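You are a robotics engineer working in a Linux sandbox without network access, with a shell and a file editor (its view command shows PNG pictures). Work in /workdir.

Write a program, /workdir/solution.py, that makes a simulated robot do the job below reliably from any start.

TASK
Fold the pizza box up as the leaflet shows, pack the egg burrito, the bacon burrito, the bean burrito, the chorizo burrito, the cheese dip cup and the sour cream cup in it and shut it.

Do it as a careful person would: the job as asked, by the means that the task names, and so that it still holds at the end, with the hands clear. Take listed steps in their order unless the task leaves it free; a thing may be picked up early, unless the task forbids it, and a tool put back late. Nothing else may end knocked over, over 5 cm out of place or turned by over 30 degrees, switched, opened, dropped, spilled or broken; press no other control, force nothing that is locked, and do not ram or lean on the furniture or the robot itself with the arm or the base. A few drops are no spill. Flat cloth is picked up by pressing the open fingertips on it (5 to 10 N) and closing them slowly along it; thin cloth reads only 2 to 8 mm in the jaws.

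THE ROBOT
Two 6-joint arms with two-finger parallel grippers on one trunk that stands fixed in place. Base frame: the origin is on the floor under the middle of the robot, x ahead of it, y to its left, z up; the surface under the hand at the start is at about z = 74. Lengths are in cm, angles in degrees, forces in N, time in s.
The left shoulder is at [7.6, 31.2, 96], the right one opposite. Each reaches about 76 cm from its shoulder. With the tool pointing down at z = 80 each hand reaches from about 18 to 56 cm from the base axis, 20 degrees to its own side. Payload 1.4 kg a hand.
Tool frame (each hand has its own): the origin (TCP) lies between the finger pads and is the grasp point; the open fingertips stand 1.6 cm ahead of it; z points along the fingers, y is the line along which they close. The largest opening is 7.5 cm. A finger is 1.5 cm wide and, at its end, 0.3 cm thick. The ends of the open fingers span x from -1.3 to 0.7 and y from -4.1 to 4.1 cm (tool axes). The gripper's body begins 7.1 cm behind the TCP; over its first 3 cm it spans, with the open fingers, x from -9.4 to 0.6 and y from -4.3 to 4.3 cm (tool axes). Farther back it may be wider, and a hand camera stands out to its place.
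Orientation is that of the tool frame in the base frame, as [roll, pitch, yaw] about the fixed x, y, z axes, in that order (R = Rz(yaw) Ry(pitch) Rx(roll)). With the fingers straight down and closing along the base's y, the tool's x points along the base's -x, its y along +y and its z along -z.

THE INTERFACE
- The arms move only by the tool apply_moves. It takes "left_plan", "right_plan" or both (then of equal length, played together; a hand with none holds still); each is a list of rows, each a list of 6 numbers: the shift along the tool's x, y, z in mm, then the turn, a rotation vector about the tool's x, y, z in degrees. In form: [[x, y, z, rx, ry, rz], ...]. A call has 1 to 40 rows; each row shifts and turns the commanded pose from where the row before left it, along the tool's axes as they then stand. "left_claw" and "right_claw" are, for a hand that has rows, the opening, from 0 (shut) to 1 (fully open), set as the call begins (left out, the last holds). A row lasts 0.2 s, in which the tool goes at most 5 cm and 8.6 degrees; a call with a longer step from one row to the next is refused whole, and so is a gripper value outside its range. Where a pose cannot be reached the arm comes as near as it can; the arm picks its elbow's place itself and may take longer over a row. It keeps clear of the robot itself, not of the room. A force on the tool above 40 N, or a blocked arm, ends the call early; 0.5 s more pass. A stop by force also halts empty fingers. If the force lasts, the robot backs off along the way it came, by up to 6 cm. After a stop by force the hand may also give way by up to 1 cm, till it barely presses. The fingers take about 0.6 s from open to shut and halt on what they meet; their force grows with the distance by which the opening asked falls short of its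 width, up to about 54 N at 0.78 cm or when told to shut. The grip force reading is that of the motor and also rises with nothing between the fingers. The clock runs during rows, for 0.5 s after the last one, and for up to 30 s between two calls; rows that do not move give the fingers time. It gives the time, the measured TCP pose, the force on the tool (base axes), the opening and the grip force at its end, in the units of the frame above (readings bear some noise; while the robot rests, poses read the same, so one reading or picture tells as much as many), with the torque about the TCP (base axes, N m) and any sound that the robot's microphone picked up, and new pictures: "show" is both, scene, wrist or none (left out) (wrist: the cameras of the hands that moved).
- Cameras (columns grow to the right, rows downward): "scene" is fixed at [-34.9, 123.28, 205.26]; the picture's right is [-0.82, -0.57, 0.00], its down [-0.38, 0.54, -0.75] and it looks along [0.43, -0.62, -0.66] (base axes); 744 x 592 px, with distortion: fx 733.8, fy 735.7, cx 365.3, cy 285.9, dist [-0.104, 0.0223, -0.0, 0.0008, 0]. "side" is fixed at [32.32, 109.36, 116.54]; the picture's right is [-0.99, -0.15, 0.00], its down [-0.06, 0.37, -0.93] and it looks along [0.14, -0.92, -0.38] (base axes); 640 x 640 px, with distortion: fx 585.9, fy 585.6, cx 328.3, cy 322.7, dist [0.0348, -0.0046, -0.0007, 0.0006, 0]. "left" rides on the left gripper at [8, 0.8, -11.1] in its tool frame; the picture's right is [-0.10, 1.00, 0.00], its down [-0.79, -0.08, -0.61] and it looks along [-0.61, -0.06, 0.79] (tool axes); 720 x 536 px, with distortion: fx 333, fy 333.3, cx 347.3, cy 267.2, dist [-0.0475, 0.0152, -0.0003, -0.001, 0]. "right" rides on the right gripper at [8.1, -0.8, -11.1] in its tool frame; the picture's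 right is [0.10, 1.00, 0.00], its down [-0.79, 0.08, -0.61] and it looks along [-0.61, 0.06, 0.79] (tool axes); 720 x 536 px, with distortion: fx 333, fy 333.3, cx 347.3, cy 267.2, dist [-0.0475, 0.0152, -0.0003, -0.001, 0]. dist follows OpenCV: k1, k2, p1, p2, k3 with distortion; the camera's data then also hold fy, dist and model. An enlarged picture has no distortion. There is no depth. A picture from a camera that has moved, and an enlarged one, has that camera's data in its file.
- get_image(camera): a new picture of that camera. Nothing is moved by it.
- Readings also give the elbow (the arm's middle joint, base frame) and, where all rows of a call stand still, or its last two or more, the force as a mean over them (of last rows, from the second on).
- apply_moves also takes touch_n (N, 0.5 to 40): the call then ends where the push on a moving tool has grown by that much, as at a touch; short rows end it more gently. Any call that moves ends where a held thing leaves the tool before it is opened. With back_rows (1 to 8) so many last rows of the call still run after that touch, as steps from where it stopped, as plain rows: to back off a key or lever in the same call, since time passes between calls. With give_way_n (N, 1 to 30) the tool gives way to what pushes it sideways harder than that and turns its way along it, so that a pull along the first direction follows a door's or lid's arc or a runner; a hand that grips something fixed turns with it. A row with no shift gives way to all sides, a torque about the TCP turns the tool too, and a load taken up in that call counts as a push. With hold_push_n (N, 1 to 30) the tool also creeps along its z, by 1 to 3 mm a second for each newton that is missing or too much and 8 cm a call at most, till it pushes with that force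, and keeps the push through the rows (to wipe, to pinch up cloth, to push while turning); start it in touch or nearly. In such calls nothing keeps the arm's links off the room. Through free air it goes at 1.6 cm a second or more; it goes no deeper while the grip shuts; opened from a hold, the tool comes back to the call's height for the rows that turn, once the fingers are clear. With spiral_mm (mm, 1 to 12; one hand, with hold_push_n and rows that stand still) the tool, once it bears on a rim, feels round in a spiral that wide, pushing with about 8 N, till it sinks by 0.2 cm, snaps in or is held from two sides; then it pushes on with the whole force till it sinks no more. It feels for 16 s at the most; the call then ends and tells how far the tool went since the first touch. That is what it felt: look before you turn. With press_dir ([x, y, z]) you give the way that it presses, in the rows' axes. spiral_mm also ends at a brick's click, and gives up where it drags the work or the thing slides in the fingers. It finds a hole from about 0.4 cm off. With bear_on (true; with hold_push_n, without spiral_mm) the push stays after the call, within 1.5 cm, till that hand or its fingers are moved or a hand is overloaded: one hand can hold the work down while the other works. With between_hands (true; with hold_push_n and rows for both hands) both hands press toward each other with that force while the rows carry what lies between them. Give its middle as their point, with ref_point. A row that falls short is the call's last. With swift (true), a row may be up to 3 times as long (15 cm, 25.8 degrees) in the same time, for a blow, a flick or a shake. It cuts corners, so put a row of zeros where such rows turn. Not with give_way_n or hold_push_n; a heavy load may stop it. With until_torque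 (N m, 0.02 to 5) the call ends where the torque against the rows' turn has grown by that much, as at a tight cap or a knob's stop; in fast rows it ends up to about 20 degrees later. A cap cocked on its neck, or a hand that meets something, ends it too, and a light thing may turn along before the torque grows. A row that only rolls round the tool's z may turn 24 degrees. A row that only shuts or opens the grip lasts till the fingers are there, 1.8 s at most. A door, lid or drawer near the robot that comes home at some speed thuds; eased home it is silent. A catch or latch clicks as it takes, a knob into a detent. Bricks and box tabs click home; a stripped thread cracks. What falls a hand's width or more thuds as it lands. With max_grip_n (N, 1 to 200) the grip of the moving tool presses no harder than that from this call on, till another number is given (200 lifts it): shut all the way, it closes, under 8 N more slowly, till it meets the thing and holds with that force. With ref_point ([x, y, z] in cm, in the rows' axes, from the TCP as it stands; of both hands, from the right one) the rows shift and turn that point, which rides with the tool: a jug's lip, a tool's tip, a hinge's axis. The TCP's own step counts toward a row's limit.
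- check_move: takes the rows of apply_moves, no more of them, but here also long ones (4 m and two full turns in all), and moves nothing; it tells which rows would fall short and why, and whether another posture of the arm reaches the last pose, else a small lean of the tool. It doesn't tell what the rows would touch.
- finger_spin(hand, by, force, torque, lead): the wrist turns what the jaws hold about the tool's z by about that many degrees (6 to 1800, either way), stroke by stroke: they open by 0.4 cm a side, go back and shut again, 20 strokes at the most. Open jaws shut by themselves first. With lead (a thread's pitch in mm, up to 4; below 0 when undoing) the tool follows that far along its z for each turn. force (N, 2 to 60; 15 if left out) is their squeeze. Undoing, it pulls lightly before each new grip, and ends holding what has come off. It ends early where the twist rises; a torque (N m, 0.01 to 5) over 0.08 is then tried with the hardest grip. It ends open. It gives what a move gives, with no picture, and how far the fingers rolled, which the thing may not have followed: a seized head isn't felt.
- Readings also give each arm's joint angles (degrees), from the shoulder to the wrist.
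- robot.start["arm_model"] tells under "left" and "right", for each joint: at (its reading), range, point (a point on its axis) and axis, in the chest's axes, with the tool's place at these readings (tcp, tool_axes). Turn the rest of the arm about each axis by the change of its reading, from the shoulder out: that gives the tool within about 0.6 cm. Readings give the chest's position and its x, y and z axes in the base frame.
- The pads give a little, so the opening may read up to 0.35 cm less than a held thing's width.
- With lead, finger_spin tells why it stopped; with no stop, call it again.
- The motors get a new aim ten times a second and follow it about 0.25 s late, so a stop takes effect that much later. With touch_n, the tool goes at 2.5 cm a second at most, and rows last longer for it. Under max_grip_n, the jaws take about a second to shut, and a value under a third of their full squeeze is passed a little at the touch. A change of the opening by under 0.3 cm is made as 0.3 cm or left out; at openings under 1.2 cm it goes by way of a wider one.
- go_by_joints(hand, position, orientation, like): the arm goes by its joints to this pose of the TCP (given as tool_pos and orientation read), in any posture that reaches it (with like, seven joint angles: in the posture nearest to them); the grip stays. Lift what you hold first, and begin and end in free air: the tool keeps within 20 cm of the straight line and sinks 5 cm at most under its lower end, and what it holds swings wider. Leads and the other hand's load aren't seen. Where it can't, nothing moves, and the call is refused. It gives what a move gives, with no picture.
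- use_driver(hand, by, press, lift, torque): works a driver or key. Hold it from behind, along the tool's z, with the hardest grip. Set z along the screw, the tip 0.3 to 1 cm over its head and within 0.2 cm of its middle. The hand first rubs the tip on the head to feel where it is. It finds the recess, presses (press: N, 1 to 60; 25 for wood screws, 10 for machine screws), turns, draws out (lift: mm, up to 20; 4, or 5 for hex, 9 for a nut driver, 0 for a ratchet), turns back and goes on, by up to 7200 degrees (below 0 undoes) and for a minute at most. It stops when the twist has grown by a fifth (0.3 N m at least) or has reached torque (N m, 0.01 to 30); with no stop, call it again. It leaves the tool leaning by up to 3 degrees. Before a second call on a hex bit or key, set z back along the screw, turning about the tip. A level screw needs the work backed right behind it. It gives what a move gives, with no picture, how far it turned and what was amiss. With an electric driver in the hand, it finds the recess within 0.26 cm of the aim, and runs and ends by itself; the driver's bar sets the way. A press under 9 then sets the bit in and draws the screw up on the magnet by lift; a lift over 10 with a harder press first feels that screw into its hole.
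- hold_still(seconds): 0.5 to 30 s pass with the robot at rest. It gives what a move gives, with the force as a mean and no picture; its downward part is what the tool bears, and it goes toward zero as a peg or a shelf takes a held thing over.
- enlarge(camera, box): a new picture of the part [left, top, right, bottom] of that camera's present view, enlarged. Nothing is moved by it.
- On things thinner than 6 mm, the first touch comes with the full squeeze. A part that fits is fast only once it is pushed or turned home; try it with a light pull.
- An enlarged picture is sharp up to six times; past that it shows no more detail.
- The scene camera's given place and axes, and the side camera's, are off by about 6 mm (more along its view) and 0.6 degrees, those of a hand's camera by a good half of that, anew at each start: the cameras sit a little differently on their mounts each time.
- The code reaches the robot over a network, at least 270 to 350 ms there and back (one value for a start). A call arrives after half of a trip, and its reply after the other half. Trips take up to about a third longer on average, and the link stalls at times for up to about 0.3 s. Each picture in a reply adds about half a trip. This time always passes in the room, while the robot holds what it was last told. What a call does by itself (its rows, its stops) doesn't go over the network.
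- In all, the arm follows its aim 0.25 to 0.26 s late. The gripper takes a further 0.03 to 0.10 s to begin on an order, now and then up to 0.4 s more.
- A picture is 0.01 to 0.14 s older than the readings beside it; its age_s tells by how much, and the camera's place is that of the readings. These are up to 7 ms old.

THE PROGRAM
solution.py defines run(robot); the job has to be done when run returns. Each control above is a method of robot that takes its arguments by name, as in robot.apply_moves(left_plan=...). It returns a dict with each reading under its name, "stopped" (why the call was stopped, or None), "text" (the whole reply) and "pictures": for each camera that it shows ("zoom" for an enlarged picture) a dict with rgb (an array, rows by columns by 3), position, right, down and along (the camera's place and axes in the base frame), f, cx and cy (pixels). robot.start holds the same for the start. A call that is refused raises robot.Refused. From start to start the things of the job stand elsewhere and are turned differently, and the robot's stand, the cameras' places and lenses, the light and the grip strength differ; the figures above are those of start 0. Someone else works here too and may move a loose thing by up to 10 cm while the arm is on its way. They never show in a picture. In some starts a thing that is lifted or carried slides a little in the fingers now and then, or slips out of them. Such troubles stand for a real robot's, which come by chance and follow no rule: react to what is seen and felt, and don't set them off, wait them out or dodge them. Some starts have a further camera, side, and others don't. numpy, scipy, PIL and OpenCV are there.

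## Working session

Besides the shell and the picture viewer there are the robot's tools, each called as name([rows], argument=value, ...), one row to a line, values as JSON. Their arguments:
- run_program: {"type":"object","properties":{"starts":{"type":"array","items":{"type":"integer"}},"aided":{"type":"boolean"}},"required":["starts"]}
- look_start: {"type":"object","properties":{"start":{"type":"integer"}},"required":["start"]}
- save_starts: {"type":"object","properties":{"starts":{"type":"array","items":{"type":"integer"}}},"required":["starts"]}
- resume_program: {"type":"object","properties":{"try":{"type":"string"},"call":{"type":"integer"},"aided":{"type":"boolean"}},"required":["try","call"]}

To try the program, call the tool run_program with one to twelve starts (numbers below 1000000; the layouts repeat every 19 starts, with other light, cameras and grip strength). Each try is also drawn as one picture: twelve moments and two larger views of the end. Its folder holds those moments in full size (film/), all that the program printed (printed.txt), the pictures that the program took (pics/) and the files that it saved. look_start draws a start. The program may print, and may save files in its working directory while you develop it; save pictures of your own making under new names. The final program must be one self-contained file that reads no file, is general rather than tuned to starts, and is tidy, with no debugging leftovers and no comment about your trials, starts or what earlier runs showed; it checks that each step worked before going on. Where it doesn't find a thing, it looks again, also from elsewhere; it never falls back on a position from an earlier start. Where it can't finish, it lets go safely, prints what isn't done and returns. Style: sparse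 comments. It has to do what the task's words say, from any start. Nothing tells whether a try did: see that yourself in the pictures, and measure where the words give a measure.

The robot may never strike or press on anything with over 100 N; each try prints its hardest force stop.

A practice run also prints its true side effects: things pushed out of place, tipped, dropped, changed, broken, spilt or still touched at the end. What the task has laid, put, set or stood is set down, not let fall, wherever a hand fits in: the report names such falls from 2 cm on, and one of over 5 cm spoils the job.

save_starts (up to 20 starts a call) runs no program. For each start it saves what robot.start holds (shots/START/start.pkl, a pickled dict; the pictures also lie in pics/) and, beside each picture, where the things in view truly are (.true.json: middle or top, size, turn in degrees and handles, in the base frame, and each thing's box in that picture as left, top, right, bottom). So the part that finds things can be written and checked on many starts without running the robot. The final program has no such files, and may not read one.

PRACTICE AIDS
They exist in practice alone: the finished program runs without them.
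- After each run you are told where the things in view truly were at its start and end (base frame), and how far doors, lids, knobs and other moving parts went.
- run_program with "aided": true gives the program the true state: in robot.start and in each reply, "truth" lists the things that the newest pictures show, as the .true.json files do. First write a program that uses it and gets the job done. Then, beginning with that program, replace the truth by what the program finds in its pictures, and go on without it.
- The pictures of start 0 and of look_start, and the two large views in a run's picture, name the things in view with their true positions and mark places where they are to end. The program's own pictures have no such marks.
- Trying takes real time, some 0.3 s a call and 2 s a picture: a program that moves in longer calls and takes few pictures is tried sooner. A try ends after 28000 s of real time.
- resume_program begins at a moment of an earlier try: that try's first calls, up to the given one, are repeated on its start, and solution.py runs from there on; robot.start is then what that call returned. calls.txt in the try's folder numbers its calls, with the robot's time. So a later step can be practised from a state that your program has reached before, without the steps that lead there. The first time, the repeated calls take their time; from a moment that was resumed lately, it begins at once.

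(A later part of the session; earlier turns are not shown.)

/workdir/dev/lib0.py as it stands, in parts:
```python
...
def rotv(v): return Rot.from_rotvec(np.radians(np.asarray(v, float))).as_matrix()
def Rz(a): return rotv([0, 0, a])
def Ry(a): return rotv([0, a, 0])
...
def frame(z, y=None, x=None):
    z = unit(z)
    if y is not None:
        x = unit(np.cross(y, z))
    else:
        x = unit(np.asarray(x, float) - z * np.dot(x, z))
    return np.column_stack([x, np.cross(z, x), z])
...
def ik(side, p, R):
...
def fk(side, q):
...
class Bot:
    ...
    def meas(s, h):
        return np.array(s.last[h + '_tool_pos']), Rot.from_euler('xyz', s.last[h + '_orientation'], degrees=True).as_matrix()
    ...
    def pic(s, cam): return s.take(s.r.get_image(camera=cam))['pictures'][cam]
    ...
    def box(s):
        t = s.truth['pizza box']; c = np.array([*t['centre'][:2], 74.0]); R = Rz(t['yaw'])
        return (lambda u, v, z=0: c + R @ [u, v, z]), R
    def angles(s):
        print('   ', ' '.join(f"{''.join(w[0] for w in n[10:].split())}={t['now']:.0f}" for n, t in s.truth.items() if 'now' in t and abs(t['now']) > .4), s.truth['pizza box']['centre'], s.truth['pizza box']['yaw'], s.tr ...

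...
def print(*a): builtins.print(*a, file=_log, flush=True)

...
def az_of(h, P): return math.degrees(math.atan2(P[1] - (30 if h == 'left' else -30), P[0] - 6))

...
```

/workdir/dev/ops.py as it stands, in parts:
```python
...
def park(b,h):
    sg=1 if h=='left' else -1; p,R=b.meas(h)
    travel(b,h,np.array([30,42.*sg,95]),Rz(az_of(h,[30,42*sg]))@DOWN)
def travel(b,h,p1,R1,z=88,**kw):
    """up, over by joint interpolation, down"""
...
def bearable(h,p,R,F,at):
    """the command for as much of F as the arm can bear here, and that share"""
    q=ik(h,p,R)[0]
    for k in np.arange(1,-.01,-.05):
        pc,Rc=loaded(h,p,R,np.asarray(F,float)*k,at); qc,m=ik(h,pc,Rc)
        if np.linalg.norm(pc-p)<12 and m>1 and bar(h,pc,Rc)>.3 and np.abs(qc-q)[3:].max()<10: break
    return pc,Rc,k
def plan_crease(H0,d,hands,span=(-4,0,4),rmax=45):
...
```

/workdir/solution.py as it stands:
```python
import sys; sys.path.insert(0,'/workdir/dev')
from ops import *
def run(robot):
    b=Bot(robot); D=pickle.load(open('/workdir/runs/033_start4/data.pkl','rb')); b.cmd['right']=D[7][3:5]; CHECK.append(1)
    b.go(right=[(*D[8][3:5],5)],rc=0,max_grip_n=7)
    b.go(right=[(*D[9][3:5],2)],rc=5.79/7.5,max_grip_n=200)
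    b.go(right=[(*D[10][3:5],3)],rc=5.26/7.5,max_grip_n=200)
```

```bash
cd /workdir; cat dev/ops.py; cat dev/dry.py; cat dev/mont.py; cat dev/top.py
```

```text
from lib0 import *
Z=74.0; ZOOM=[]
def low(h,p,R):
    c,r=balls(h,p,R); return (c[2:,2]-r[2:]).min()-Z
def margin(h,p,R,F=(0,0,0),at=None):
    pc,Rc=loaded(h,p,R,np.asarray(F,float),at)
    return min(ik(h,p,R)[1],ik(h,pc,Rc)[1],5*min(bar(h,p,R),bar(h,pc,Rc)),10*low(h,p,R)+10)
def park(b,h):
    sg=1 if h=='left' else -1; p,R=b.meas(h)
    travel(b,h,np.array([30,42.*sg,95]),Rz(az_of(h,[30,42*sg]))@DOWN)
def travel(b,h,p1,R1,z=88,**kw):
    """up, over by joint interpolation, down"""
    p0,R0=b.cmd[h]; way=[]
    def high(p,R):
        for dz in np.arange(max(0,z-p[2]),-.1,-1):
            if ik(h,p+up*dz,R)[1]>2: return p+up*dz,R
        return p,R
    a,c=high(p0,R0),high(p1,R1); qa,qc=ik(h,*a)[0],ik(h,*c)[0]
    n=int(max(np.abs(qa-qc).max()/6,np.linalg.norm(a[0]-c[0])/3))+1
    way=[a]+[(*fk(h,qa+(qc-qa)*i/n)[:2],1) for i in range(1,n+1)]+[(p1,R1)]
    b.go(**{h:way},**kw)
def bearable(h,p,R,F,at):
    """the command for as much of F as the arm can bear here, and that share"""
    q=ik(h,p,R)[0]
    for k in np.arange(1,-.01,-.05):
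        pc,Rc=loaded(h,p,R,np.asarray(F,float)*k,at); qc,m=ik(h,pc,Rc)
        if np.linalg.norm(pc-p)<12 and m>1 and bar(h,pc,Rc)>.3 and np.abs(qc-q)[3:].max()<10: break
    return pc,Rc,k
def plan_crease(H0,d,hands,span=(-4,0,4),rmax=45):
    ax=np.cross(d,up); o=[]
    for h in hands:
        for s in span:
            H=H0+ax*s
            for sg in (1,-1):
                for lam in range(-30,31,5):
                    R0=frame(-up,y=sg*d)@Ry(lam); m=99; k=1
                    for rho,w,ins,N in ((-3,7.5,1.1,25),(18,5.5,0,24),(rmax,5.2,0,9),(0,0,0,8),(45,0,0,5)):
                        R=rotv(ax*rho)@R0; P=H-d*ins; p=P-R@[0,-sg*w/2,1.6]
                        m=min(m,margin(h,p,R))
                        if m>0: k=min(k,bearable(h,p,R,-up*N,P)[2])
                    o.append((float(round(min(m,6)+k*20*(m>0)-abs(lam)*.05-abs(s)*.1,1)),h,s,sg,lam,round(m),float(round(k,2))))
    o.sort(reverse=True); print('plan',o[0]); return o[0][:5]
def crease(b,H0,d,L,hands,N=25,rmax=45,then=None,**kw):
    ax=np.cross(d,up); _,h,s,sg,lam=plan_crease(H0,d,hands,rmax=rmax,**kw); H=H0+ax*s
    C=h[0]+'c'; R0=frame(-up,y=sg*d)@Ry(lam); cx=-.3-np.sign(lam)*.7
    def pose(P,w,rho,N,share=1,n=None,Fin=0):
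        R=rotv(ax*rho)@R0; p=P-R@[cx,-sg*w/2,1.6]
        o=bearable(h,p,R,-up*N-d*Fin,P+R@[0,sg*w/2*(1-share),0])[:2]; return (*o,n) if n else o
    def width(): return b.last[h+'_gripper_width']
    def inner(z=None):
        p,R=b.meas(h); P=p+R@[cx,-sg*width()/2,1.6]
        return P if z is None else np.array([*P[:2],z[2]])
    def roll(): return np.degrees(np.arcsin(sg*b.meas(h)[1][2,1]))
    def look(): b.pic(h); b.angles()
    def go(*way,c=None,**k): b.go(**{h:list(way)},**({} if c is None else {C:c/7.5}),**k)
    w=min(7.5,L+2.); P=H+d*(L+.7-w)
    travel(b,h,*pose(P+up*1.2,w,-3,0),**{C:w/7.5},max_grip_n=200)
    e=P+up*1.2-inner(); e[2]=0; P0=P+e*.7
    go(pose(P0-up*1.,w,-3,0,n=10),tag='touch')
    P=inner(); r0=-3; lo=hi=None
    for i in range(12):
        go(pose(P,w,r0,N,0,8 if i==0 else 1),tag='press'); tq=sg*(b.meas(h)[1].T@b.last[h+'_wrist_torque'])[0]
        print('   level',round(r0,1),round(roll()-r0,1),round(tq,2))
        if tq>.15 and lo is not None: break
        if tq<-.3: lo=r0
        st=-2.5 if lo is None else 1.3 if tq<-.5 else .6
        r0+=st; P=P-up*np.radians(st)*w/2
    P=inner(P); r0-=.3
    go(pose(P,w-.7,r0,N,0,5,1),c=0,max_grip_n=7,tag='close')
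    for i in range(6):
        w=width()
        if w<L+.65: break
        P=inner(P); go(pose(P+d*.2,w-.3,r0,N,0.1,2,1),c=w-.42,max_grip_n=200,tag='slide')
    for r,c in ((5,L-.05),(12,L-.37),(20,L-.69)):
        P=inner(P); c=min(c,width()-.4) if r==5 else c
        go(pose(P+d*.2,c+.3,r0+r,N if r<15 else 22,1,3,4 if r<15 else 2),c=c,max_grip_n=200,tag=f'roll{r}')
    look()
    if b.last[h+'_gripper_force']<4: print('MISSED'); p,R=b.meas(h); go((p,R,5),(p+up*6,R)); look(); return h
    for it in range(5):
        P=inner(P); w=width()+.25
        go(*([pose(P,w,r0+18,20,1,5)] if it else []),pose(P,w,r0+rmax,13,1,8,-1),tag='up'); look()
        if width()<1.5: break
        P=inner(P); w=min(7.5,width()+.9)
        go(pose(P,w,r0+rmax,10,1,2,-2),pose(P,w,r0,14,1,8),c=w,max_grip_n=200,tag='back'); look()
        go(pose(P,w-1,r0,22,1,4),c=0,max_grip_n=16 if it==0 else 24,tag='close'); look()
        if width()<1.5: break
    P=inner(P)
    go(pose(P,0,r0,6,1,4),c=0,max_grip_n=40,tag='pinch'); look(); P=inner(P)
    go(pose(P,0,r0+47,5,1,12),tag='over'); look()
    go(pose(P,0,r0+18,0,1,6),tag='ease')
    if then:
        b.pic(h); W,B=b.box(); c,yaw=then; T=Rz(yaw)@B.T; p,R=b.cmd[h]
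        go((np.array([*c,74])+T@(p-W(0,0,0))+up*.4,T@R),v=1.5,w=3,tag='carry')
    p,R=b.cmd[h]; go((p,R,3),(p-R[:,2]*7,R,6),c=7,tag='off'); look()
    return h
import sys,pickle,json,glob,os,runpy,numpy as np
from scipy.spatial.transform import Rotation as Rot
os.makedirs('/tmp/dry',exist_ok=True); os.chdir('/tmp/dry')
n=sys.argv[1]
class Mock:
    Refused=Exception
    def __init__(s):
        s.start=pickle.load(open(f'/workdir/shots/{n}/start.pkl','rb')); T={}; s.c={}; s.k=0
        for f in glob.glob(f'/workdir/shots/{n}/pics/*.true.json'):
            j=json.load(open(f)); j=j['things'] if isinstance(j,dict) and 'things' in j else j
            for t in j: T[t['name']]=t
        for k in ['left side','right side','left front ear','right front ear','left back ear','right back ear','front wall','wall top','inner wall','back wall','lid','left lid wing','right lid wing','lid flap']: T['pizza box '+k]=dict(name='pizza box '+k,now=90)
        if len(sys.argv)>2: x,y,a=map(float,sys.argv[2:5]); T['pizza box'].update(centre=[x,y,74.1],yaw=a)
        s.start['truth']=list(T.values()); s.r=dict(s.start); s.r['left_wrist_torque']=s.r['right_wrist_torque']=[0,0,0]; s.r['left_gripper_force']=s.r['right_gripper_force']=10; s.r['text']=''; s.r['stopped']=None
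    def apply_moves(s,**k):
        s.r=dict(s.r)
        for h in('left','right'):
            p,R=s.c.get(h) or (np.array(s.r[h+'_tool_pos']),Rot.from_euler('xyz',s.r[h+'_orientation'],degrees=True).as_matrix())
            for r in k.get(h+'_plan',[]):
                assert np.linalg.norm(r[:3])<=50 and np.linalg.norm(r[3:])<=8.6,('step',h,r)
                p=p+R@np.array(r[:3])/10; R=R@Rot.from_rotvec(r[3:],degrees=True).as_matrix()
            s.c[h]=(p,R)
            if h+'_plan' not in k: continue
            for o,pn,Rn in sys.modules['lib0'].NOM[::-1]:
                if np.linalg.norm(o-p)<.02: p,R=pn.copy(),Rn; break
            p=p+[0,0,max(0,74.2-(p+1.6*R[:,2])[2])]
            s.r[h+'_tool_pos']=list(p); s.r[h+'_orientation']=list(Rot.from_matrix(R).as_euler('xyz',degrees=True))
            s.k+=1; s.r[h+'_wrist_torque']=R@[(-1)**s.k*.8,0,0]
            if h+'_claw' in k: s.r[h+'_gripper_width']=k[h+'_claw']*7.5 or (5.3 if k.get('max_grip_n',99)<20 else 0)
        return s.r
    def get_image(s,camera): return dict(s.r,pictures={camera:s.start['pictures'].get(camera,s.start['pictures']['scene'])})
    def enlarge(s,camera,box): return dict(s.r,pictures={'zoom':None})
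    def hold_still(s,seconds): return s.r
runpy.run_path('/workdir/solution.py')['run'](Mock()); print('dry ok')
import sys,cv2,numpy as np,glob
# usage: mont.py run cols width names...
run=sys.argv[1]; cols=int(sys.argv[2]); W=int(sys.argv[3])
d=glob.glob(f'/workdir/runs/{run}_*')[0]
fs=[]
for n in sys.argv[4:]:
    fs+=sorted(glob.glob(f'{d}/pics/{n}*.png')) or sorted(glob.glob(f'{d}/{n}*.png')) or sorted(glob.glob(f'{d}/{n}*.jpg'))
H=int(W*0.77); ims=[]
for f in fs:
    im=cv2.imread(f); s=min(W/im.shape[1],H/im.shape[0]); im=cv2.resize(im,None,fx=s,fy=s,interpolation=cv2.INTER_AREA)
    c=np.zeros((H,W,3),np.uint8); c[:im.shape[0],:im.shape[1]]=im[:H,:W]
    cv2.putText(c,f.split('/')[-1][:-4],(4,16),0,0.55,(0,0,255),2); ims.append(c)
while len(ims)%cols: ims.append(ims[0]*0)
cv2.imwrite('/tmp/a.png',np.vstack([np.hstack(ims[i:i+cols]) for i in range(0,len(ims),cols)]))
import numpy as np,cv2,pickle
def project(c,P):
    d=P-c['position']; z=d@c['along']; x=d@c['right']/z; y=d@c['down']/z
    k=c.get('dist',np.zeros(5)); r2=x*x+y*y; g=1+k[0]*r2+k[1]*r2*r2
    xd=x*g+2*k[2]*x*y+k[3]*(r2+2*x*x); yd=y*g+k[2]*(r2+2*y*y)+2*k[3]*x*y
    return np.stack([c['cx']+c['f']*xd,c['cy']+c.get('fy',c['f'])*yd],-1),z
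def topview(c,x0=0,x1=100,y0=-75,y1=75,s=3.2,z=74.1):
    X,Y=np.meshgrid(np.arange(x1,x0,-1/s),np.arange(y1,y0,-1/s),indexing='ij')
    uv,d=project(c,np.stack([X,Y,X*0+z],-1)); uv[d<1]=-9
    return cv2.remap(c['rgb'],uv[...,0].astype('f4'),uv[...,1].astype('f4'),cv2.INTER_LINEAR)
if __name__=='__main__':
    ims=[]
    for i in range(19):
        S=pickle.load(open(f'/workdir/shots/{i}/start.pkl','rb'))
        im=topview(S['pictures']['scene'])[...,::-1].copy()
        for x in range(0,101,20): cv2.line(im,(0,int((100-x)*3.2)),(480,int((100-x)*3.2)),(255,100,0),1)
        for y in range(-60,61,20): cv2.line(im,(int((75-y)*3.2),0),(int((75-y)*3.2),320),(255,100,0),1)
        cv2.putText(im,str(i),(5,25),0,.9,(0,0,255),2); ims.append(im)
    ims.append(im*0)
    cv2.imwrite('/tmp/a.png',np.vstack([np.hstack(ims[r*4:r*4+4]) for r in range(5)]))
```

View /workdir/start0/pics/000_scene.png

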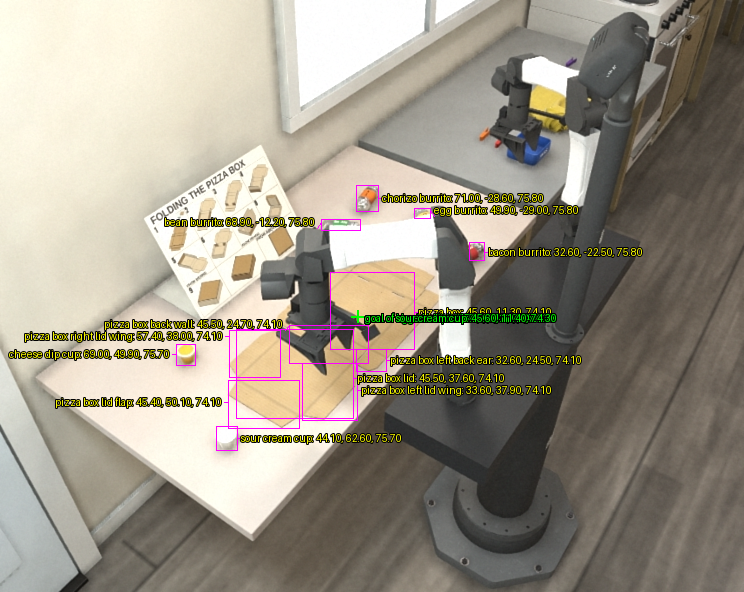

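```bash
cd /workdir; ls runs; ls pics; cat shots/0/pics/000_scene.true.json | head -c 5000; ls shots/0 shots/0/pics
```

```text
002_start6
003_start0
004_start0
005_start0
006_start0
007_start0
008_start0
009_start0
010_start0
011_start0
012_start0
013_start0
014_start0
015_start0
016_start5
017_start4
018_start5
019_start5
020_start5
021_start5
022_start5
023_start0
024_start0
025_start5
026_start0
027_start0
028_start4
029_start4
030_start3
030_start4
031_start3
031_start4
032_start3
032_start4
033_start3
033_start4
034_start4
{"time_s": 0.0, "things": [{"name": "pizza box", "centre": [45.6, 11.3, 74.1], "size": [20.3, 21.3, 0.3], "yaw": 0.0, "tilt": 0, "foot_top_z": [74.0, 74.3], "box": [330, 272, 414, 349]}, {"name": "egg burrito", "centre": [49.9, -29.0, 75.8], "size": [11.2, 4.2, 3.6], "yaw": -33.0, "tilt": 0, "foot_top_z": [74.0, 77.6], "box": [414, 208, 430, 218]}, {"name": "pizza box inside", "top": [45.6, 11.4, 74.3], "size": [17.6, 17.6], "yaw": 0.0}, {"name": "bacon burrito", "centre": [32.6, -22.5, 75.8], "size": [11.2, 4.2, 3.6], "yaw": 73.0, "tilt": 0, "foot_top_z": [74.0, 77.6], "box": [469, 242, 484, 260]}, {"name": "bean burrito", "centre": [68.9, -12.2, 75.8], "size": [11.2, 4.2, 3.6], "yaw": -152.0, "tilt": 0, "foot_top_z": [74.0, 77.6], "box": [321, 219, 360, 230]}, {"name": "chorizo burrito", "centre": [71.0, -28.6, 75.8], "size": [11.2, 4.2, 3.6], "yaw": 102.0, "tilt": 0, "foot_top_z": [74.0, 77.6], "box": [356, 185, 378, 211]}, {"name": "cheese dip cup", "centre": [69.0, 49.9, 75.7], "size": [4.4, 4.4, 3.5], "yaw": 141.0, "tilt": 0, "foot_top_z": [74.0, 77.5], "box": [176, 344, 195, 365]}, {"name": "sour cream cup", "centre": [44.1, 62.6, 75.7], "size": [4.4, 4.4, 3.5], "yaw": -166.0, "tilt": 0, "foot_top_z": [74.0, 77.5], "box": [216, 426, 237,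 450]}, {"name": "pizza box left lid wing", "centre": [33.6, 37.9, 74.1], "handles": [[31.9, 39.2, 74.1]], "moves": "turns", "axis": [0.0, 1.0, 0.0], "pivot": [35.8, 37.6, 74.1], "now": 0.0, "shut_open": [90.0, 0.0], "box": [302, 363, 357, 420]}, {"name": "pizza box lid flap", "centre": [45.4, 50.1, 74.1], "handles": [[45.4, 51.6, 74.1]], "moves": "turns", "axis": [1.0, 0.0, 0.0], "pivot": [45.4, 47.7, 74.1], "now": 0.0, "shut_open": [90.0, 0.0], "box": [228, 380, 299, 428]}, {"name": "pizza box lid", "centre": [45.5, 37.6, 74.1], "moves": "turns", "axis": [1.0, 0.0, 0.0], "pivot": [45.5, 27.4, 74.1], "now": 0.0, "shut_open": [90.0, 0.0], "box": [236, 329, 353, 418]}, {"name": "pizza box left back ear", "centre": [32.6, 24.5, 74.1], "handles": [[33.7, 26.7, 74.1]], "moves": "turns", "axis": [1.0, 0.0, 0.0], "pivot": [32.6, 21.5, 74.1], "now": 0.0, "shut_open": [90.0, 0.0], "box": [356, 349, 386, 371]}, {"name": "pizza box back wall", "centre": [45.5, 24.7, 74.1], "moves": "turns", "axis": [1.0, 0.0, 0.0], "pivot": [45.5, 21.9, 74.1], "now": -0.0, "shut_open": [90.0, 0.0], "box": [289, 325, 368, 363]}, {"name": "pizza box right lid wing", "centre": [57.4, 38.0, 74.1], "handles": [[59.1, 39.3, 74.1]], "moves": "turns", "axis": [0.0, -1.0, 0.0], "pivot": [55.2, 37.7, 74.1], "now": 0.0, "shut_open": [90.0, 0.0], "box": [229, 330, 280, 377]}]}shots/0:
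pics
start.pkl

shots/0/pics:
000_left.json
000_left.png
000_left.true.json
000_right.json
000_right.png
000_right.true.json
000_scene.json
000_scene.png
000_scene.true.json
000_side.json
000_side.png
000_side.true.json
```

```bash
cd /workdir; ls runs/002_start6/pics runs/003_start0/pics runs/004_start0/pics | head -60
```

```text
runs/002_start6/pics:
000_left.json
000_left.png
000_right.json
000_right.png
000_scene.json
000_scene.png
000_side.json
000_side.png
001_zoom.json
001_zoom.png
002_zoom.json
002_zoom.png
003_zoom.json
003_zoom.png
004_zoom.json
004_zoom.png
005_zoom.json
005_zoom.png

runs/003_start0/pics:
000_left.json
000_left.png
000_right.json
000_right.png
000_scene.json
000_scene.png
000_side.json
000_side.png
001_left.json
001_left.png
001_right.json
001_right.png
001_scene.json
001_scene.png
003_right.json
003_right.png
003_scene.json
003_scene.png
004_left.json
004_left.png
004_scene.json
004_scene.png
005_right.json
005_right.png
006_left.json
006_left.png
006_scene.json
006_scene.png
007_right.json
007_right.png
008_left.json
008_left.png
008_scene.json
008_scene.png
009_right.json
009_right.png
010_zoom.json
010_zoom.png
011_left.json
```

```bash
cd /workdir; python dev/mont.py 002 3 420 00*_zoom; ls runs/003_start0/pics | grep png | tr '\n' ' '
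```

```text
000_left.png 000_right.png 000_scene.png 000_side.png 001_left.png 001_right.png 001_scene.png 003_right.png 003_scene.png 004_left.png 004_scene.png 005_right.png 006_left.png 006_scene.png 007_right.png 008_left.png 008_scene.png 009_right.png 010_zoom.png 011_left.png 011_scene.png 012_zoom.png 015_left.png 015_scene.png 016_left.png 016_scene.png 017_left.png 017_scene.png 
```

View /tmp/a.png

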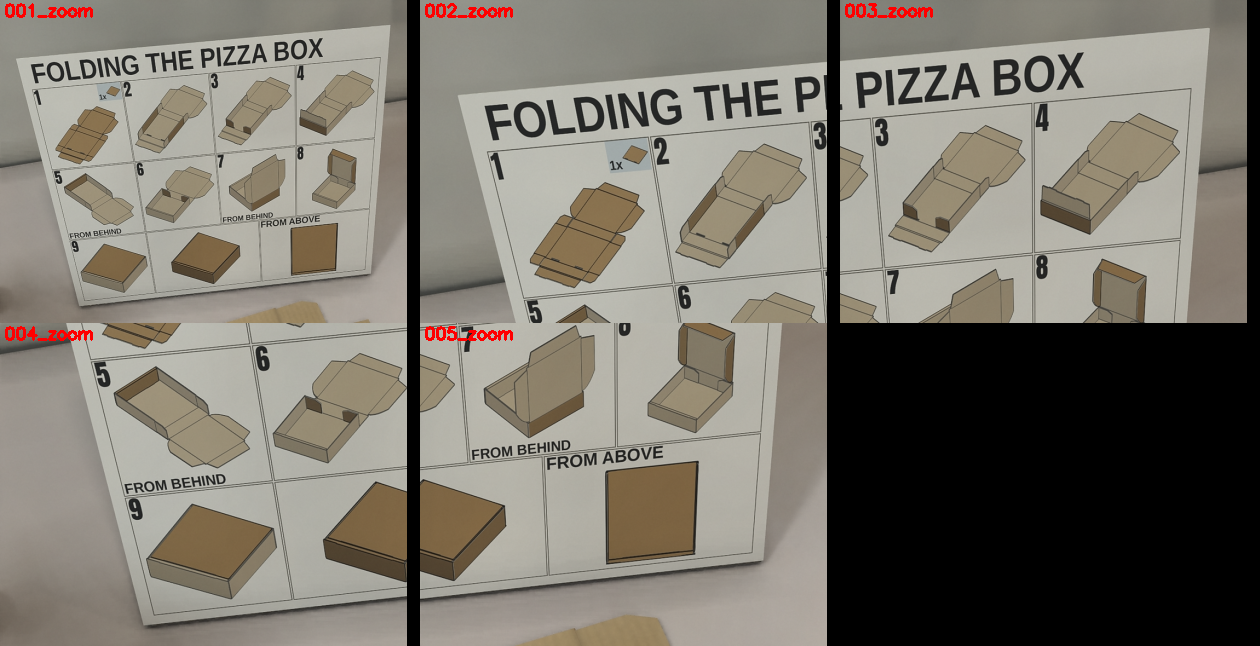

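```bash
cd /workdir; cat > /tmp/new.py <<'EOF'
def crease(b,H0,d,L,hands,N=25,rmax=45,then=None,**kw):
    ax=np.cross(d,up); _,h,s,sg,lam=plan_crease(H0,d,hands,rmax=rmax,**kw); H=H0+ax*s
    C=h[0]+'c'; R0=frame(-up,y=sg*d)@Ry(lam); cx=-.3-np.sign(lam)*.7
    def pose(P,w,rho,N,share=1,n=None,Fin=0):
        R=rotv(ax*rho)@R0; p=P-R@[cx,-sg*w/2,1.6]
        o=bearable(h,p,R,-up*N-d*Fin,P+R@[0,sg*w/2*(1-share),0])[:2]; return (*o,n) if n else o
    def width(): return b.last[h+'_gripper_width']
    def inner(z=None):
        p,R=b.meas(h); P=p+R@[cx,-sg*width()/2,1.6]
        return P if z is None else np.array([*P[:2],z[2]])
    def roll(): return np.degrees(np.arcsin(sg*b.meas(h)[1][2,1]))
    def look(): b.pic(h); b.angles()
    def go(*way,c=None,**k): b.go(**{h:list(way)},**({} if c is None else {C:c/7.5}),**k)
    w=L+.3; r0=-9; P=H+d*(L+1.3-w)+up*.9
    travel(b,h,*pose(P+up*1.2,w,r0,0),**{C:w/7.5},max_grip_n=200)
    e=P+up*1.2-inner(); e[2]=0; P0=P+e*.7
    go(pose(P0-up*1.,w,r0,0,n=6),pose(P0-up*.5,w,r0,6,0,2),tag='touch')
    P=inner(); P0=P.copy(); f=2.5
    for i in range(4):
        go(pose(P0-d*2,w,r0,6,0,6 if i==0 else 3,f),tag='slide'); moved=(P0-inner())@d
        if moved>1.65: break
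        f+=min(1.2,(2.2-moved)*1.0)
    look()
    P=inner(); lo=None; r0=-5; P=P-up*np.radians(4)*w
    for i in range(12):
        go(pose(P,w,r0,N,0,8 if i==0 else 1,3),tag='press'); tq=sg*(b.meas(h)[1].T@b.last[h+'_wrist_torque'])[0]
        print('   level',round(r0,1),round(roll()-r0,1),round(tq,2))
        if tq>.15 and lo is not None: break
        if tq<-.3: lo=r0
        st=-2.5 if lo is None else 1.5 if tq<-.5 else .7
        r0+=st; P=P-up*np.radians(st)*w/2
    r0-=.3; P=inner(P)
    go(pose(P,L,r0,N,.3,2,2),c=L-.05,tag='nip')
    for r,c in ((5,L-.05),(12,L-.37),(20,L-.69)):
        P=inner(P)
        go(pose(P+d*.2,c+.3,r0+r,N if r<15 else 22,1,3,4 if r<15 else 2),c=c,max_grip_n=200,tag=f'roll{r}')
    look()
    if b.last[h+'_gripper_force']<4: print('MISSED'); p,R=b.meas(h); go((p,R,5),(p+up*6,R)); look(); return None
    for it in range(5):
        P=inner(P); w=width()+.25
        go(*([pose(P,w,r0+18,20,1,4)] if it else []),pose(P,w,r0+rmax,14,1,6,-1),tag='up'); look()
        if width()<3.9: break
        P=inner(P); w=5.9
        go(pose(P,w,r0+rmax,10,1,2,-2),pose(P,w,r0,14,1,7),c=w,max_grip_n=200,tag='back')
        go(pose(P,w-1,r0,22,1,3),c=0,max_grip_n=16 if it==0 else 24,tag='close'); look()
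        if width()<1.5: break
    P=inner(P)
    go(pose(P,0,r0+rmax,12,1,4),c=0,max_grip_n=40,tag='pinch'); look(); P=inner(P)
    go(pose(P,0,r0+49,5,1,4),tag='over'); look()
    go(pose(P,0,r0,0,1,8),tag='ease')
    if then:
        b.pic(h); W,B=b.box(); c,yaw=then; T=Rz(yaw)@B.T; p,R=b.cmd[h]
        go((np.array([*c,74])+T@(p-W(0,0,0))+up*.4,T@R),v=1.5,w=3,tag='carry')
    p,R=b.cmd[h]; go((p,R,2),(p+up*8,R,4),c=4.5,tag='off'); look()
    return h
EOF
python - <<'EOF'
s=open('/workdir/dev/ops.py').read()
s=s[:s.index('def crease(')]+open('/tmp/new.py').read()
open('/workdir/dev/ops.py','w').write(s)
EOF
cat > solution.py <<'EOF'
import sys; sys.path.insert(0,'/workdir/dev')
from ops import *
def run(robot):
    b=Bot(robot)
    for side in (1,-1):
        for k in range(2):
            W,B=b.box()
            h=crease(b,W(10.15*side,0),B[:,0]*side,5.55,('left','right'),then=((41,-2),0))
            if h: break
            park(b,'left'); park(b,'right')
        if h: park(b,h)
        b.pic('scene'); b.angles()
EOF
for s in 3 4 5; do python dev/dry.py $s; grep plan /tmp/dry/log.txt; done
```

```text
plan (25.8, 'right', 0, -1, -5, 7, 1.0)
plan (20.6, 'right', 4, -1, -20, 8, 0.8)
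plan (25.4, 'right', 4, -1, -5, 7, 1.0)Traceback (most recent call last):
  File "/workdir/dev/dry.py", line 34, in <module>
    runpy.run_path('/workdir/solution.py')['run'](Mock()); print('dry ok')
    ~~~~~~~~~~~~~~~~~~~~~~~~~~~~~~~~~~~~~~~~~~~~~^^^^^^^^
  File "/workdir/solution.py", line 8, in run
    h=crease(b,W(10.15*side,0),B[:,0]*side,5.55,('left','right'),then=((41,-2),0))
  File "/workdir/dev/ops.py", line 95, in crease
    go((np.array([*c,74])+T@(p-W(0,0,0))+up*.4,T@R),v=1.5,w=3,tag='carry')
    ~~^^^^^^^^^^^^^^^^^^^^^^^^^^^^^^^^^^^^^^^^^^^^^^^^^^^^^^^^^^^^^^^^^^^^
  File "/workdir/dev/ops.py", line 55, in go
    def go(*way,c=None,**k): b.go(**{h:list(way)},**({} if c is None else {C:c/7.5}),**k)
                             ~~~~^^^^^^^^^^^^^^^^^^^^^^^^^^^^^^^^^^^^^^^^^^^^^^^^^^^^^^^^
  File "/workdir/dev/lib0.py", line 96, in go
    if m[1] < 0: raise RuntimeError(f'REACH {h} {np.round(m[0])} {m[1]:.1f} {tag}')
                 ^^^^^^^^^^^^^^^^^^^^^^^^^^^^^^^^^^^^^^^^^^^^^^^^^^^^^^^^^^^^^^^^^^
RuntimeError: REACH right [ 33.  85.  14.  81.  84. -57.] -18.4 carry
Traceback (most recent call last):
  File "/workdir/dev/dry.py", line 34, in <module>
    runpy.run_path('/workdir/solution.py')['run'](Mock()); print('dry ok')
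    ~~~~~~~~~~~~~~~~~~~~~~~~~~~~~~~~~~~~~~~~~~~~~^^^^^^^^
  File "/workdir/solution.py", line 8, in run
    h=crease(b,W(10.15*side,0),B[:,0]*side,5.55,('left','right'),then=((41,-2),0))
  File "/workdir/dev/ops.py", line 96, in crease
    p,R=b.cmd[h]; go((p,R,2),(p+up*8,R,4),c=4.5,tag='off'); look()
                  ~~^^^^^^^^^^^^^^^^^^^^^^^^^^^^^^^^^^^^^^
  File "/workdir/dev/ops.py", line 55, in go
    def go(*way,c=None,**k): b.go(**{h:list(way)},**({} if c is None else {C:c/7.5}),**k)
                             ~~~~^^^^^^^^^^^^^^^^^^^^^^^^^^^^^^^^^^^^^^^^^^^^^^^^^^^^^^^^
  File "/workdir/dev/lib0.py", line 96, in go
    if m[1] < 0: raise RuntimeError(f'REACH {h} {np.round(m[0])} {m[1]:.1f} {tag}')
                 ^^^^^^^^^^^^^^^^^^^^^^^^^^^^^^^^^^^^^^^^^^^^^^^^^^^^^^^^^^^^^^^^^^
RuntimeError: REACH right [ 24.  76.  14.  85.  70. -64.] -3.8 off
Traceback (most recent call last):
  File "/workdir/dev/dry.py", line 34, in <module>
    runpy.run_path('/workdir/solution.py')['run'](Mock()); print('dry ok')
    ~~~~~~~~~~~~~~~~~~~~~~~~~~~~~~~~~~~~~~~~~~~~~^^^^^^^^
  File "/workdir/solution.py", line 8, in run
    h=crease(b,W(10.15*side,0),B[:,0]*side,5.55,('left','right'),then=((41,-2),0))
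  File "/workdir/dev/ops.py", line 57, in crease
    travel(b,h,*pose(P+up*1.2,w,r0,0),**{C:w/7.5},max_grip_n=200)
    ~~~~~~^^^^^^^^^^^^^^^^^^^^^^^^^^^^^^^^^^^^^^^^^^^^^^^^^^^^^^^
  File "/workdir/dev/ops.py", line 21, in travel
    b.go(**{h:way},**kw)
    ~~~~^^^^^^^^^^^^^^^^
  File "/workdir/dev/lib0.py", line 96, in go
    if m[1] < 0: raise RuntimeError(f'REACH {h} {np.round(m[0])} {m[1]:.1f} {tag}')
                 ^^^^^^^^^^^^^^^^^^^^^^^^^^^^^^^^^^^^^^^^^^^^^^^^^^^^^^^^^^^^^^^^^^
RuntimeError: REACH right [ 29.  84.  14.  88.  82. -66.] -0.1 
```

```bash
cd /workdir; cat > /tmp/t.py <<'EOF'
import sys,os; sys.path.insert(0,'/workdir/dev'); os.chdir('/tmp')
import ops,builtins
from ops import *
ops.print=lambda *a: builtins.print(a[1],end='  ')
Ls=[(46,11,0),(34,-2,28),(39,10,10),(38,-8,-2),(40,2,-9),(37,-4,5),(29,-8,7),(46,-11,27),(33,0,31),(40,9,7),(39,-1,25),(46,2,-24),(42,5,25),(36,-9,5),(51,-8,26),(41,-10,32),(43,-14,2),(34,-14,-12),(32,-8,10)]
for i,(x,y,a) in enumerate(Ls):
    builtins.print(i,(x,y,a),end=' ')
    B=Rz(a); c=np.array([x,y,74])
    for sd in (1,-1): plan_crease(c+B[:,0]*10.15*sd,B[:,0]*sd,('left','right'),span=(-7,-3.5,0,3.5,7))
    builtins.print()
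EOF
python /tmp/t.py
```

```text
0 (46, 11, 0) (-3.1, 'left', -7, -1, 15, -2, 1.0)  (19.9, 'left', 7, -1, -30, 3, 0.95)  
1 (34, -2, 28) (26.0, 'left', 0, 1, 0, 6, 1.0)  (24.8, 'left', -7, -1, -10, 8, 1.0)  
2 (39, 10, 10) (25.8, 'left', 0, 1, -5, 7, 1.0)  (26.0, 'left', 0, -1, 0, 6, 1.0)  
3 (38, -8, -2) (25.8, 'right', 0, -1, -5, 6, 1.0)  (24.5, 'right', 0, 1, 0, 5, 1.0)  
4 (40, 2, -9) (23.4, 'right', 7, -1, -10, 6, 0.95)  (25.2, 'right', 0, 1, -15, 9, 1.0)  
5 (37, -4, 5) (25.3, 'right', 7, -1, 0, 6, 1.0)  (19.5, 'left', -3.5, -1, -15, 1, 1.0)  
6 (29, -8, 7) (26.0, 'right', 0, -1, 0, 6, 1.0)  (-15.0, 'right', -7, -1, 25, -13, 1.0)  
7 (46, -11, 27) (18.0, 'left', -7, 1, -25, 9, 0.7)  (24.6, 'left', 7, -1, -15, 8, 1.0)  
8 (33, 0, 31) (26.0, 'left', 0, 1, 0, 6, 1.0)  (25.0, 'left', -7, -1, -5, 7, 1.0)  
9 (40, 9, 7) (25.4, 'left', -3.5, 1, -5, 7, 1.0)  (25.8, 'left', 0, -1, -5, 7, 1.0)  
10 (39, -1, 25) (25.4, 'left', -3.5, 1, -5, 7, 1.0)  (25.8, 'left', 0, -1, -5, 7, 1.0)  
11 (46, 2, -24) (20.9, 'right', 7, -1, -15, 5, 0.85)  (24.9, 'right', -3.5, 1, -15, 9, 1.0)  
12 (42, 5, 25) (25.4, 'left', -3.5, 1, -5, 7, 1.0)  (25.8, 'left', 0, -1, -5, 7, 1.0)  
13 (36, -9, 5) (26.0, 'right', 0, -1, 0, 6, 1.0)  (-0.3, 'right', -7, -1, 15, 1, -0.0)  
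14 (51, -8, 26) (10.9, 'left', -7, 1, -30, 1, 0.6)  (20.0, 'left', 7, -1, -25, 9, 0.8)  
15 (41, -10, 32) (24.8, 'left', -7, 1, -10, 8, 1.0)  (25.2, 'left', 3.5, -1, -10, 8, 1.0)  
16 (43, -14, 2) (23.3, 'right', 7, 1, 0, 6, 0.9)  (25.0, 'right', 0, 1, -20, 6, 1.0)  
17 (34, -14, -12) (26.0, 'right', 0, -1, 0, 6, 1.0)  (-3.1, 'right', 7, 1, 10, -2, 1.0)  
18 (32, -8, 10) (26.0, 'right', 0, -1, 0, 6, 1.0)  (-5.7, 'right', -7, -1, 20, -4, 1.0)  
```

```bash
cd /workdir; python - <<'EOF'
s=open('/workdir/dev/ops.py').read()
a=s.index('def travel('); e=s.index('def bearable')
s=s[:a]+'''def easy(h,p,R,m=3):
    """the pose, leaning outward as far as the arm needs"""
    A=Rz(az_of(h,p))
    for a in range(0,61,3):
        Q=A@Ry(-a)@A.T@R
        if ik(h,p,Q)[1]>m: return p,Q
    return p,R
def rise(h,p,R,z):
    return [easy(h,p+up*dz,R) for dz in np.linspace(0,z-p[2],int((z-p[2])/3)+2)[1:]] if z>p[2] else []
def travel(b,h,p1,R1,z=88,**kw):
    """up, over by joint interpolation, down"""
    A=[b.cmd[h]]+rise(h,*b.cmd[h],z); Cc=rise(h,p1,R1,z)[::-1]+[(p1,R1)]
    qa,qc=ik(h,*A[-1])[0],ik(h,*Cc[0])[0]
    n=int(max(np.abs(qa-qc).max()/7,np.linalg.norm(A[-1][0]-Cc[0][0])/4))+1
    b.go(**{h:A[1:]+[(*fk(h,qa+(qc-qa)*i/n)[:2],1) for i in range(1,n+1)]+Cc[1:]},**kw)
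'''+s[e:]
s=s.replace("go((p,R,2),(p+up*8,R,4),c=4.5,tag='off')","go((p,R,2),*rise(h,p,R,84),c=5.5,tag='off')").replace("go((p,R,5),(p+up*6,R))","go((p,R,5),*rise(h,p,R,82))")
s=s.replace("span=(-4,0,4)","span=(-7,-3.5,0,3.5,7)")
open('/workdir/dev/ops.py','w').write(s)
EOF
sed -i 's/,then=((41,-2),0))/)/' solution.py
for s in 2 4 9 10; do python dev/dry.py $s 2>&1 | tail -1; grep -E 'plan|gap' /tmp/dry/log.txt; done
```

```text
dry ok
plan (25.8, 'left', 0, 1, -5, 7, 1.0)
plan (26.0, 'left', 0, -1, 0, 6, 1.0)
   gap 2.0 at #32  row 23
   gap 0.5 at #32  row 24
dry ok
plan (22.6, 'right', 7, -1, -15, 9, 0.9)
plan (25.2, 'right', 0, 1, -15, 9, 1.0)
   gap 2.4 at #31  row 25
   gap 0.9 at #31  row 26
RuntimeError: REACH left [ 20.  87.  14.  85.  81. -63.] -0.0 touch
plan (25.4, 'left', -3.5, 1, -5, 7, 1.0)
RuntimeError: REACH left [ 26.  84.  14.  84.  80. -39.] -0.0 
plan (25.4, 'left', -3.5, 1, -5, 7, 1.0)
```

```bash
cd /workdir; sed -i 's/((-3,7.5,1.1,25),(18,5.5,0,24)/((-7,5.85,-1.8,0),(-3,5.85,.3,25),(18,5.5,0,24)/; s/w=L+.3; r0=-9; P=H+d\*(L+1.3-w)+up\*.9/w=L+.3; r0=-7; P=H+d*(L+1.3-w)+up*.7/; s/lo=None; r0=-5; P=P-up\*np.radians(4)\*w/lo=None; r0=-4; P=P-up*np.radians(3)*w/' dev/ops.py
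for s in 2 4 9 10; do python dev/dry.py $s 2>&1 | tail -1; grep -E 'plan' /tmp/dry/log.txt; done
```

```text
dry ok
plan (25.0, 'left', -7, 1, -5, 7, 1.0)
plan (24.1, 'left', -7, -1, -10, 5, 1.0)
dry ok
plan (20.0, 'right', 7, -1, -25, 6, 0.8)
plan (23.6, 'right', 3.5, 1, -20, 5, 1.0)
dry ok
plan (24.0, 'left', -7, -1, -5, 7, 0.95)
plan (24.6, 'left', -7, -1, -15, 7, 1.0)
dry ok
plan (25.1, 'left', -3.5, 1, -10, 7, 1.0)
plan (25.8, 'left', 0, -1, -5, 7, 1.0)
```

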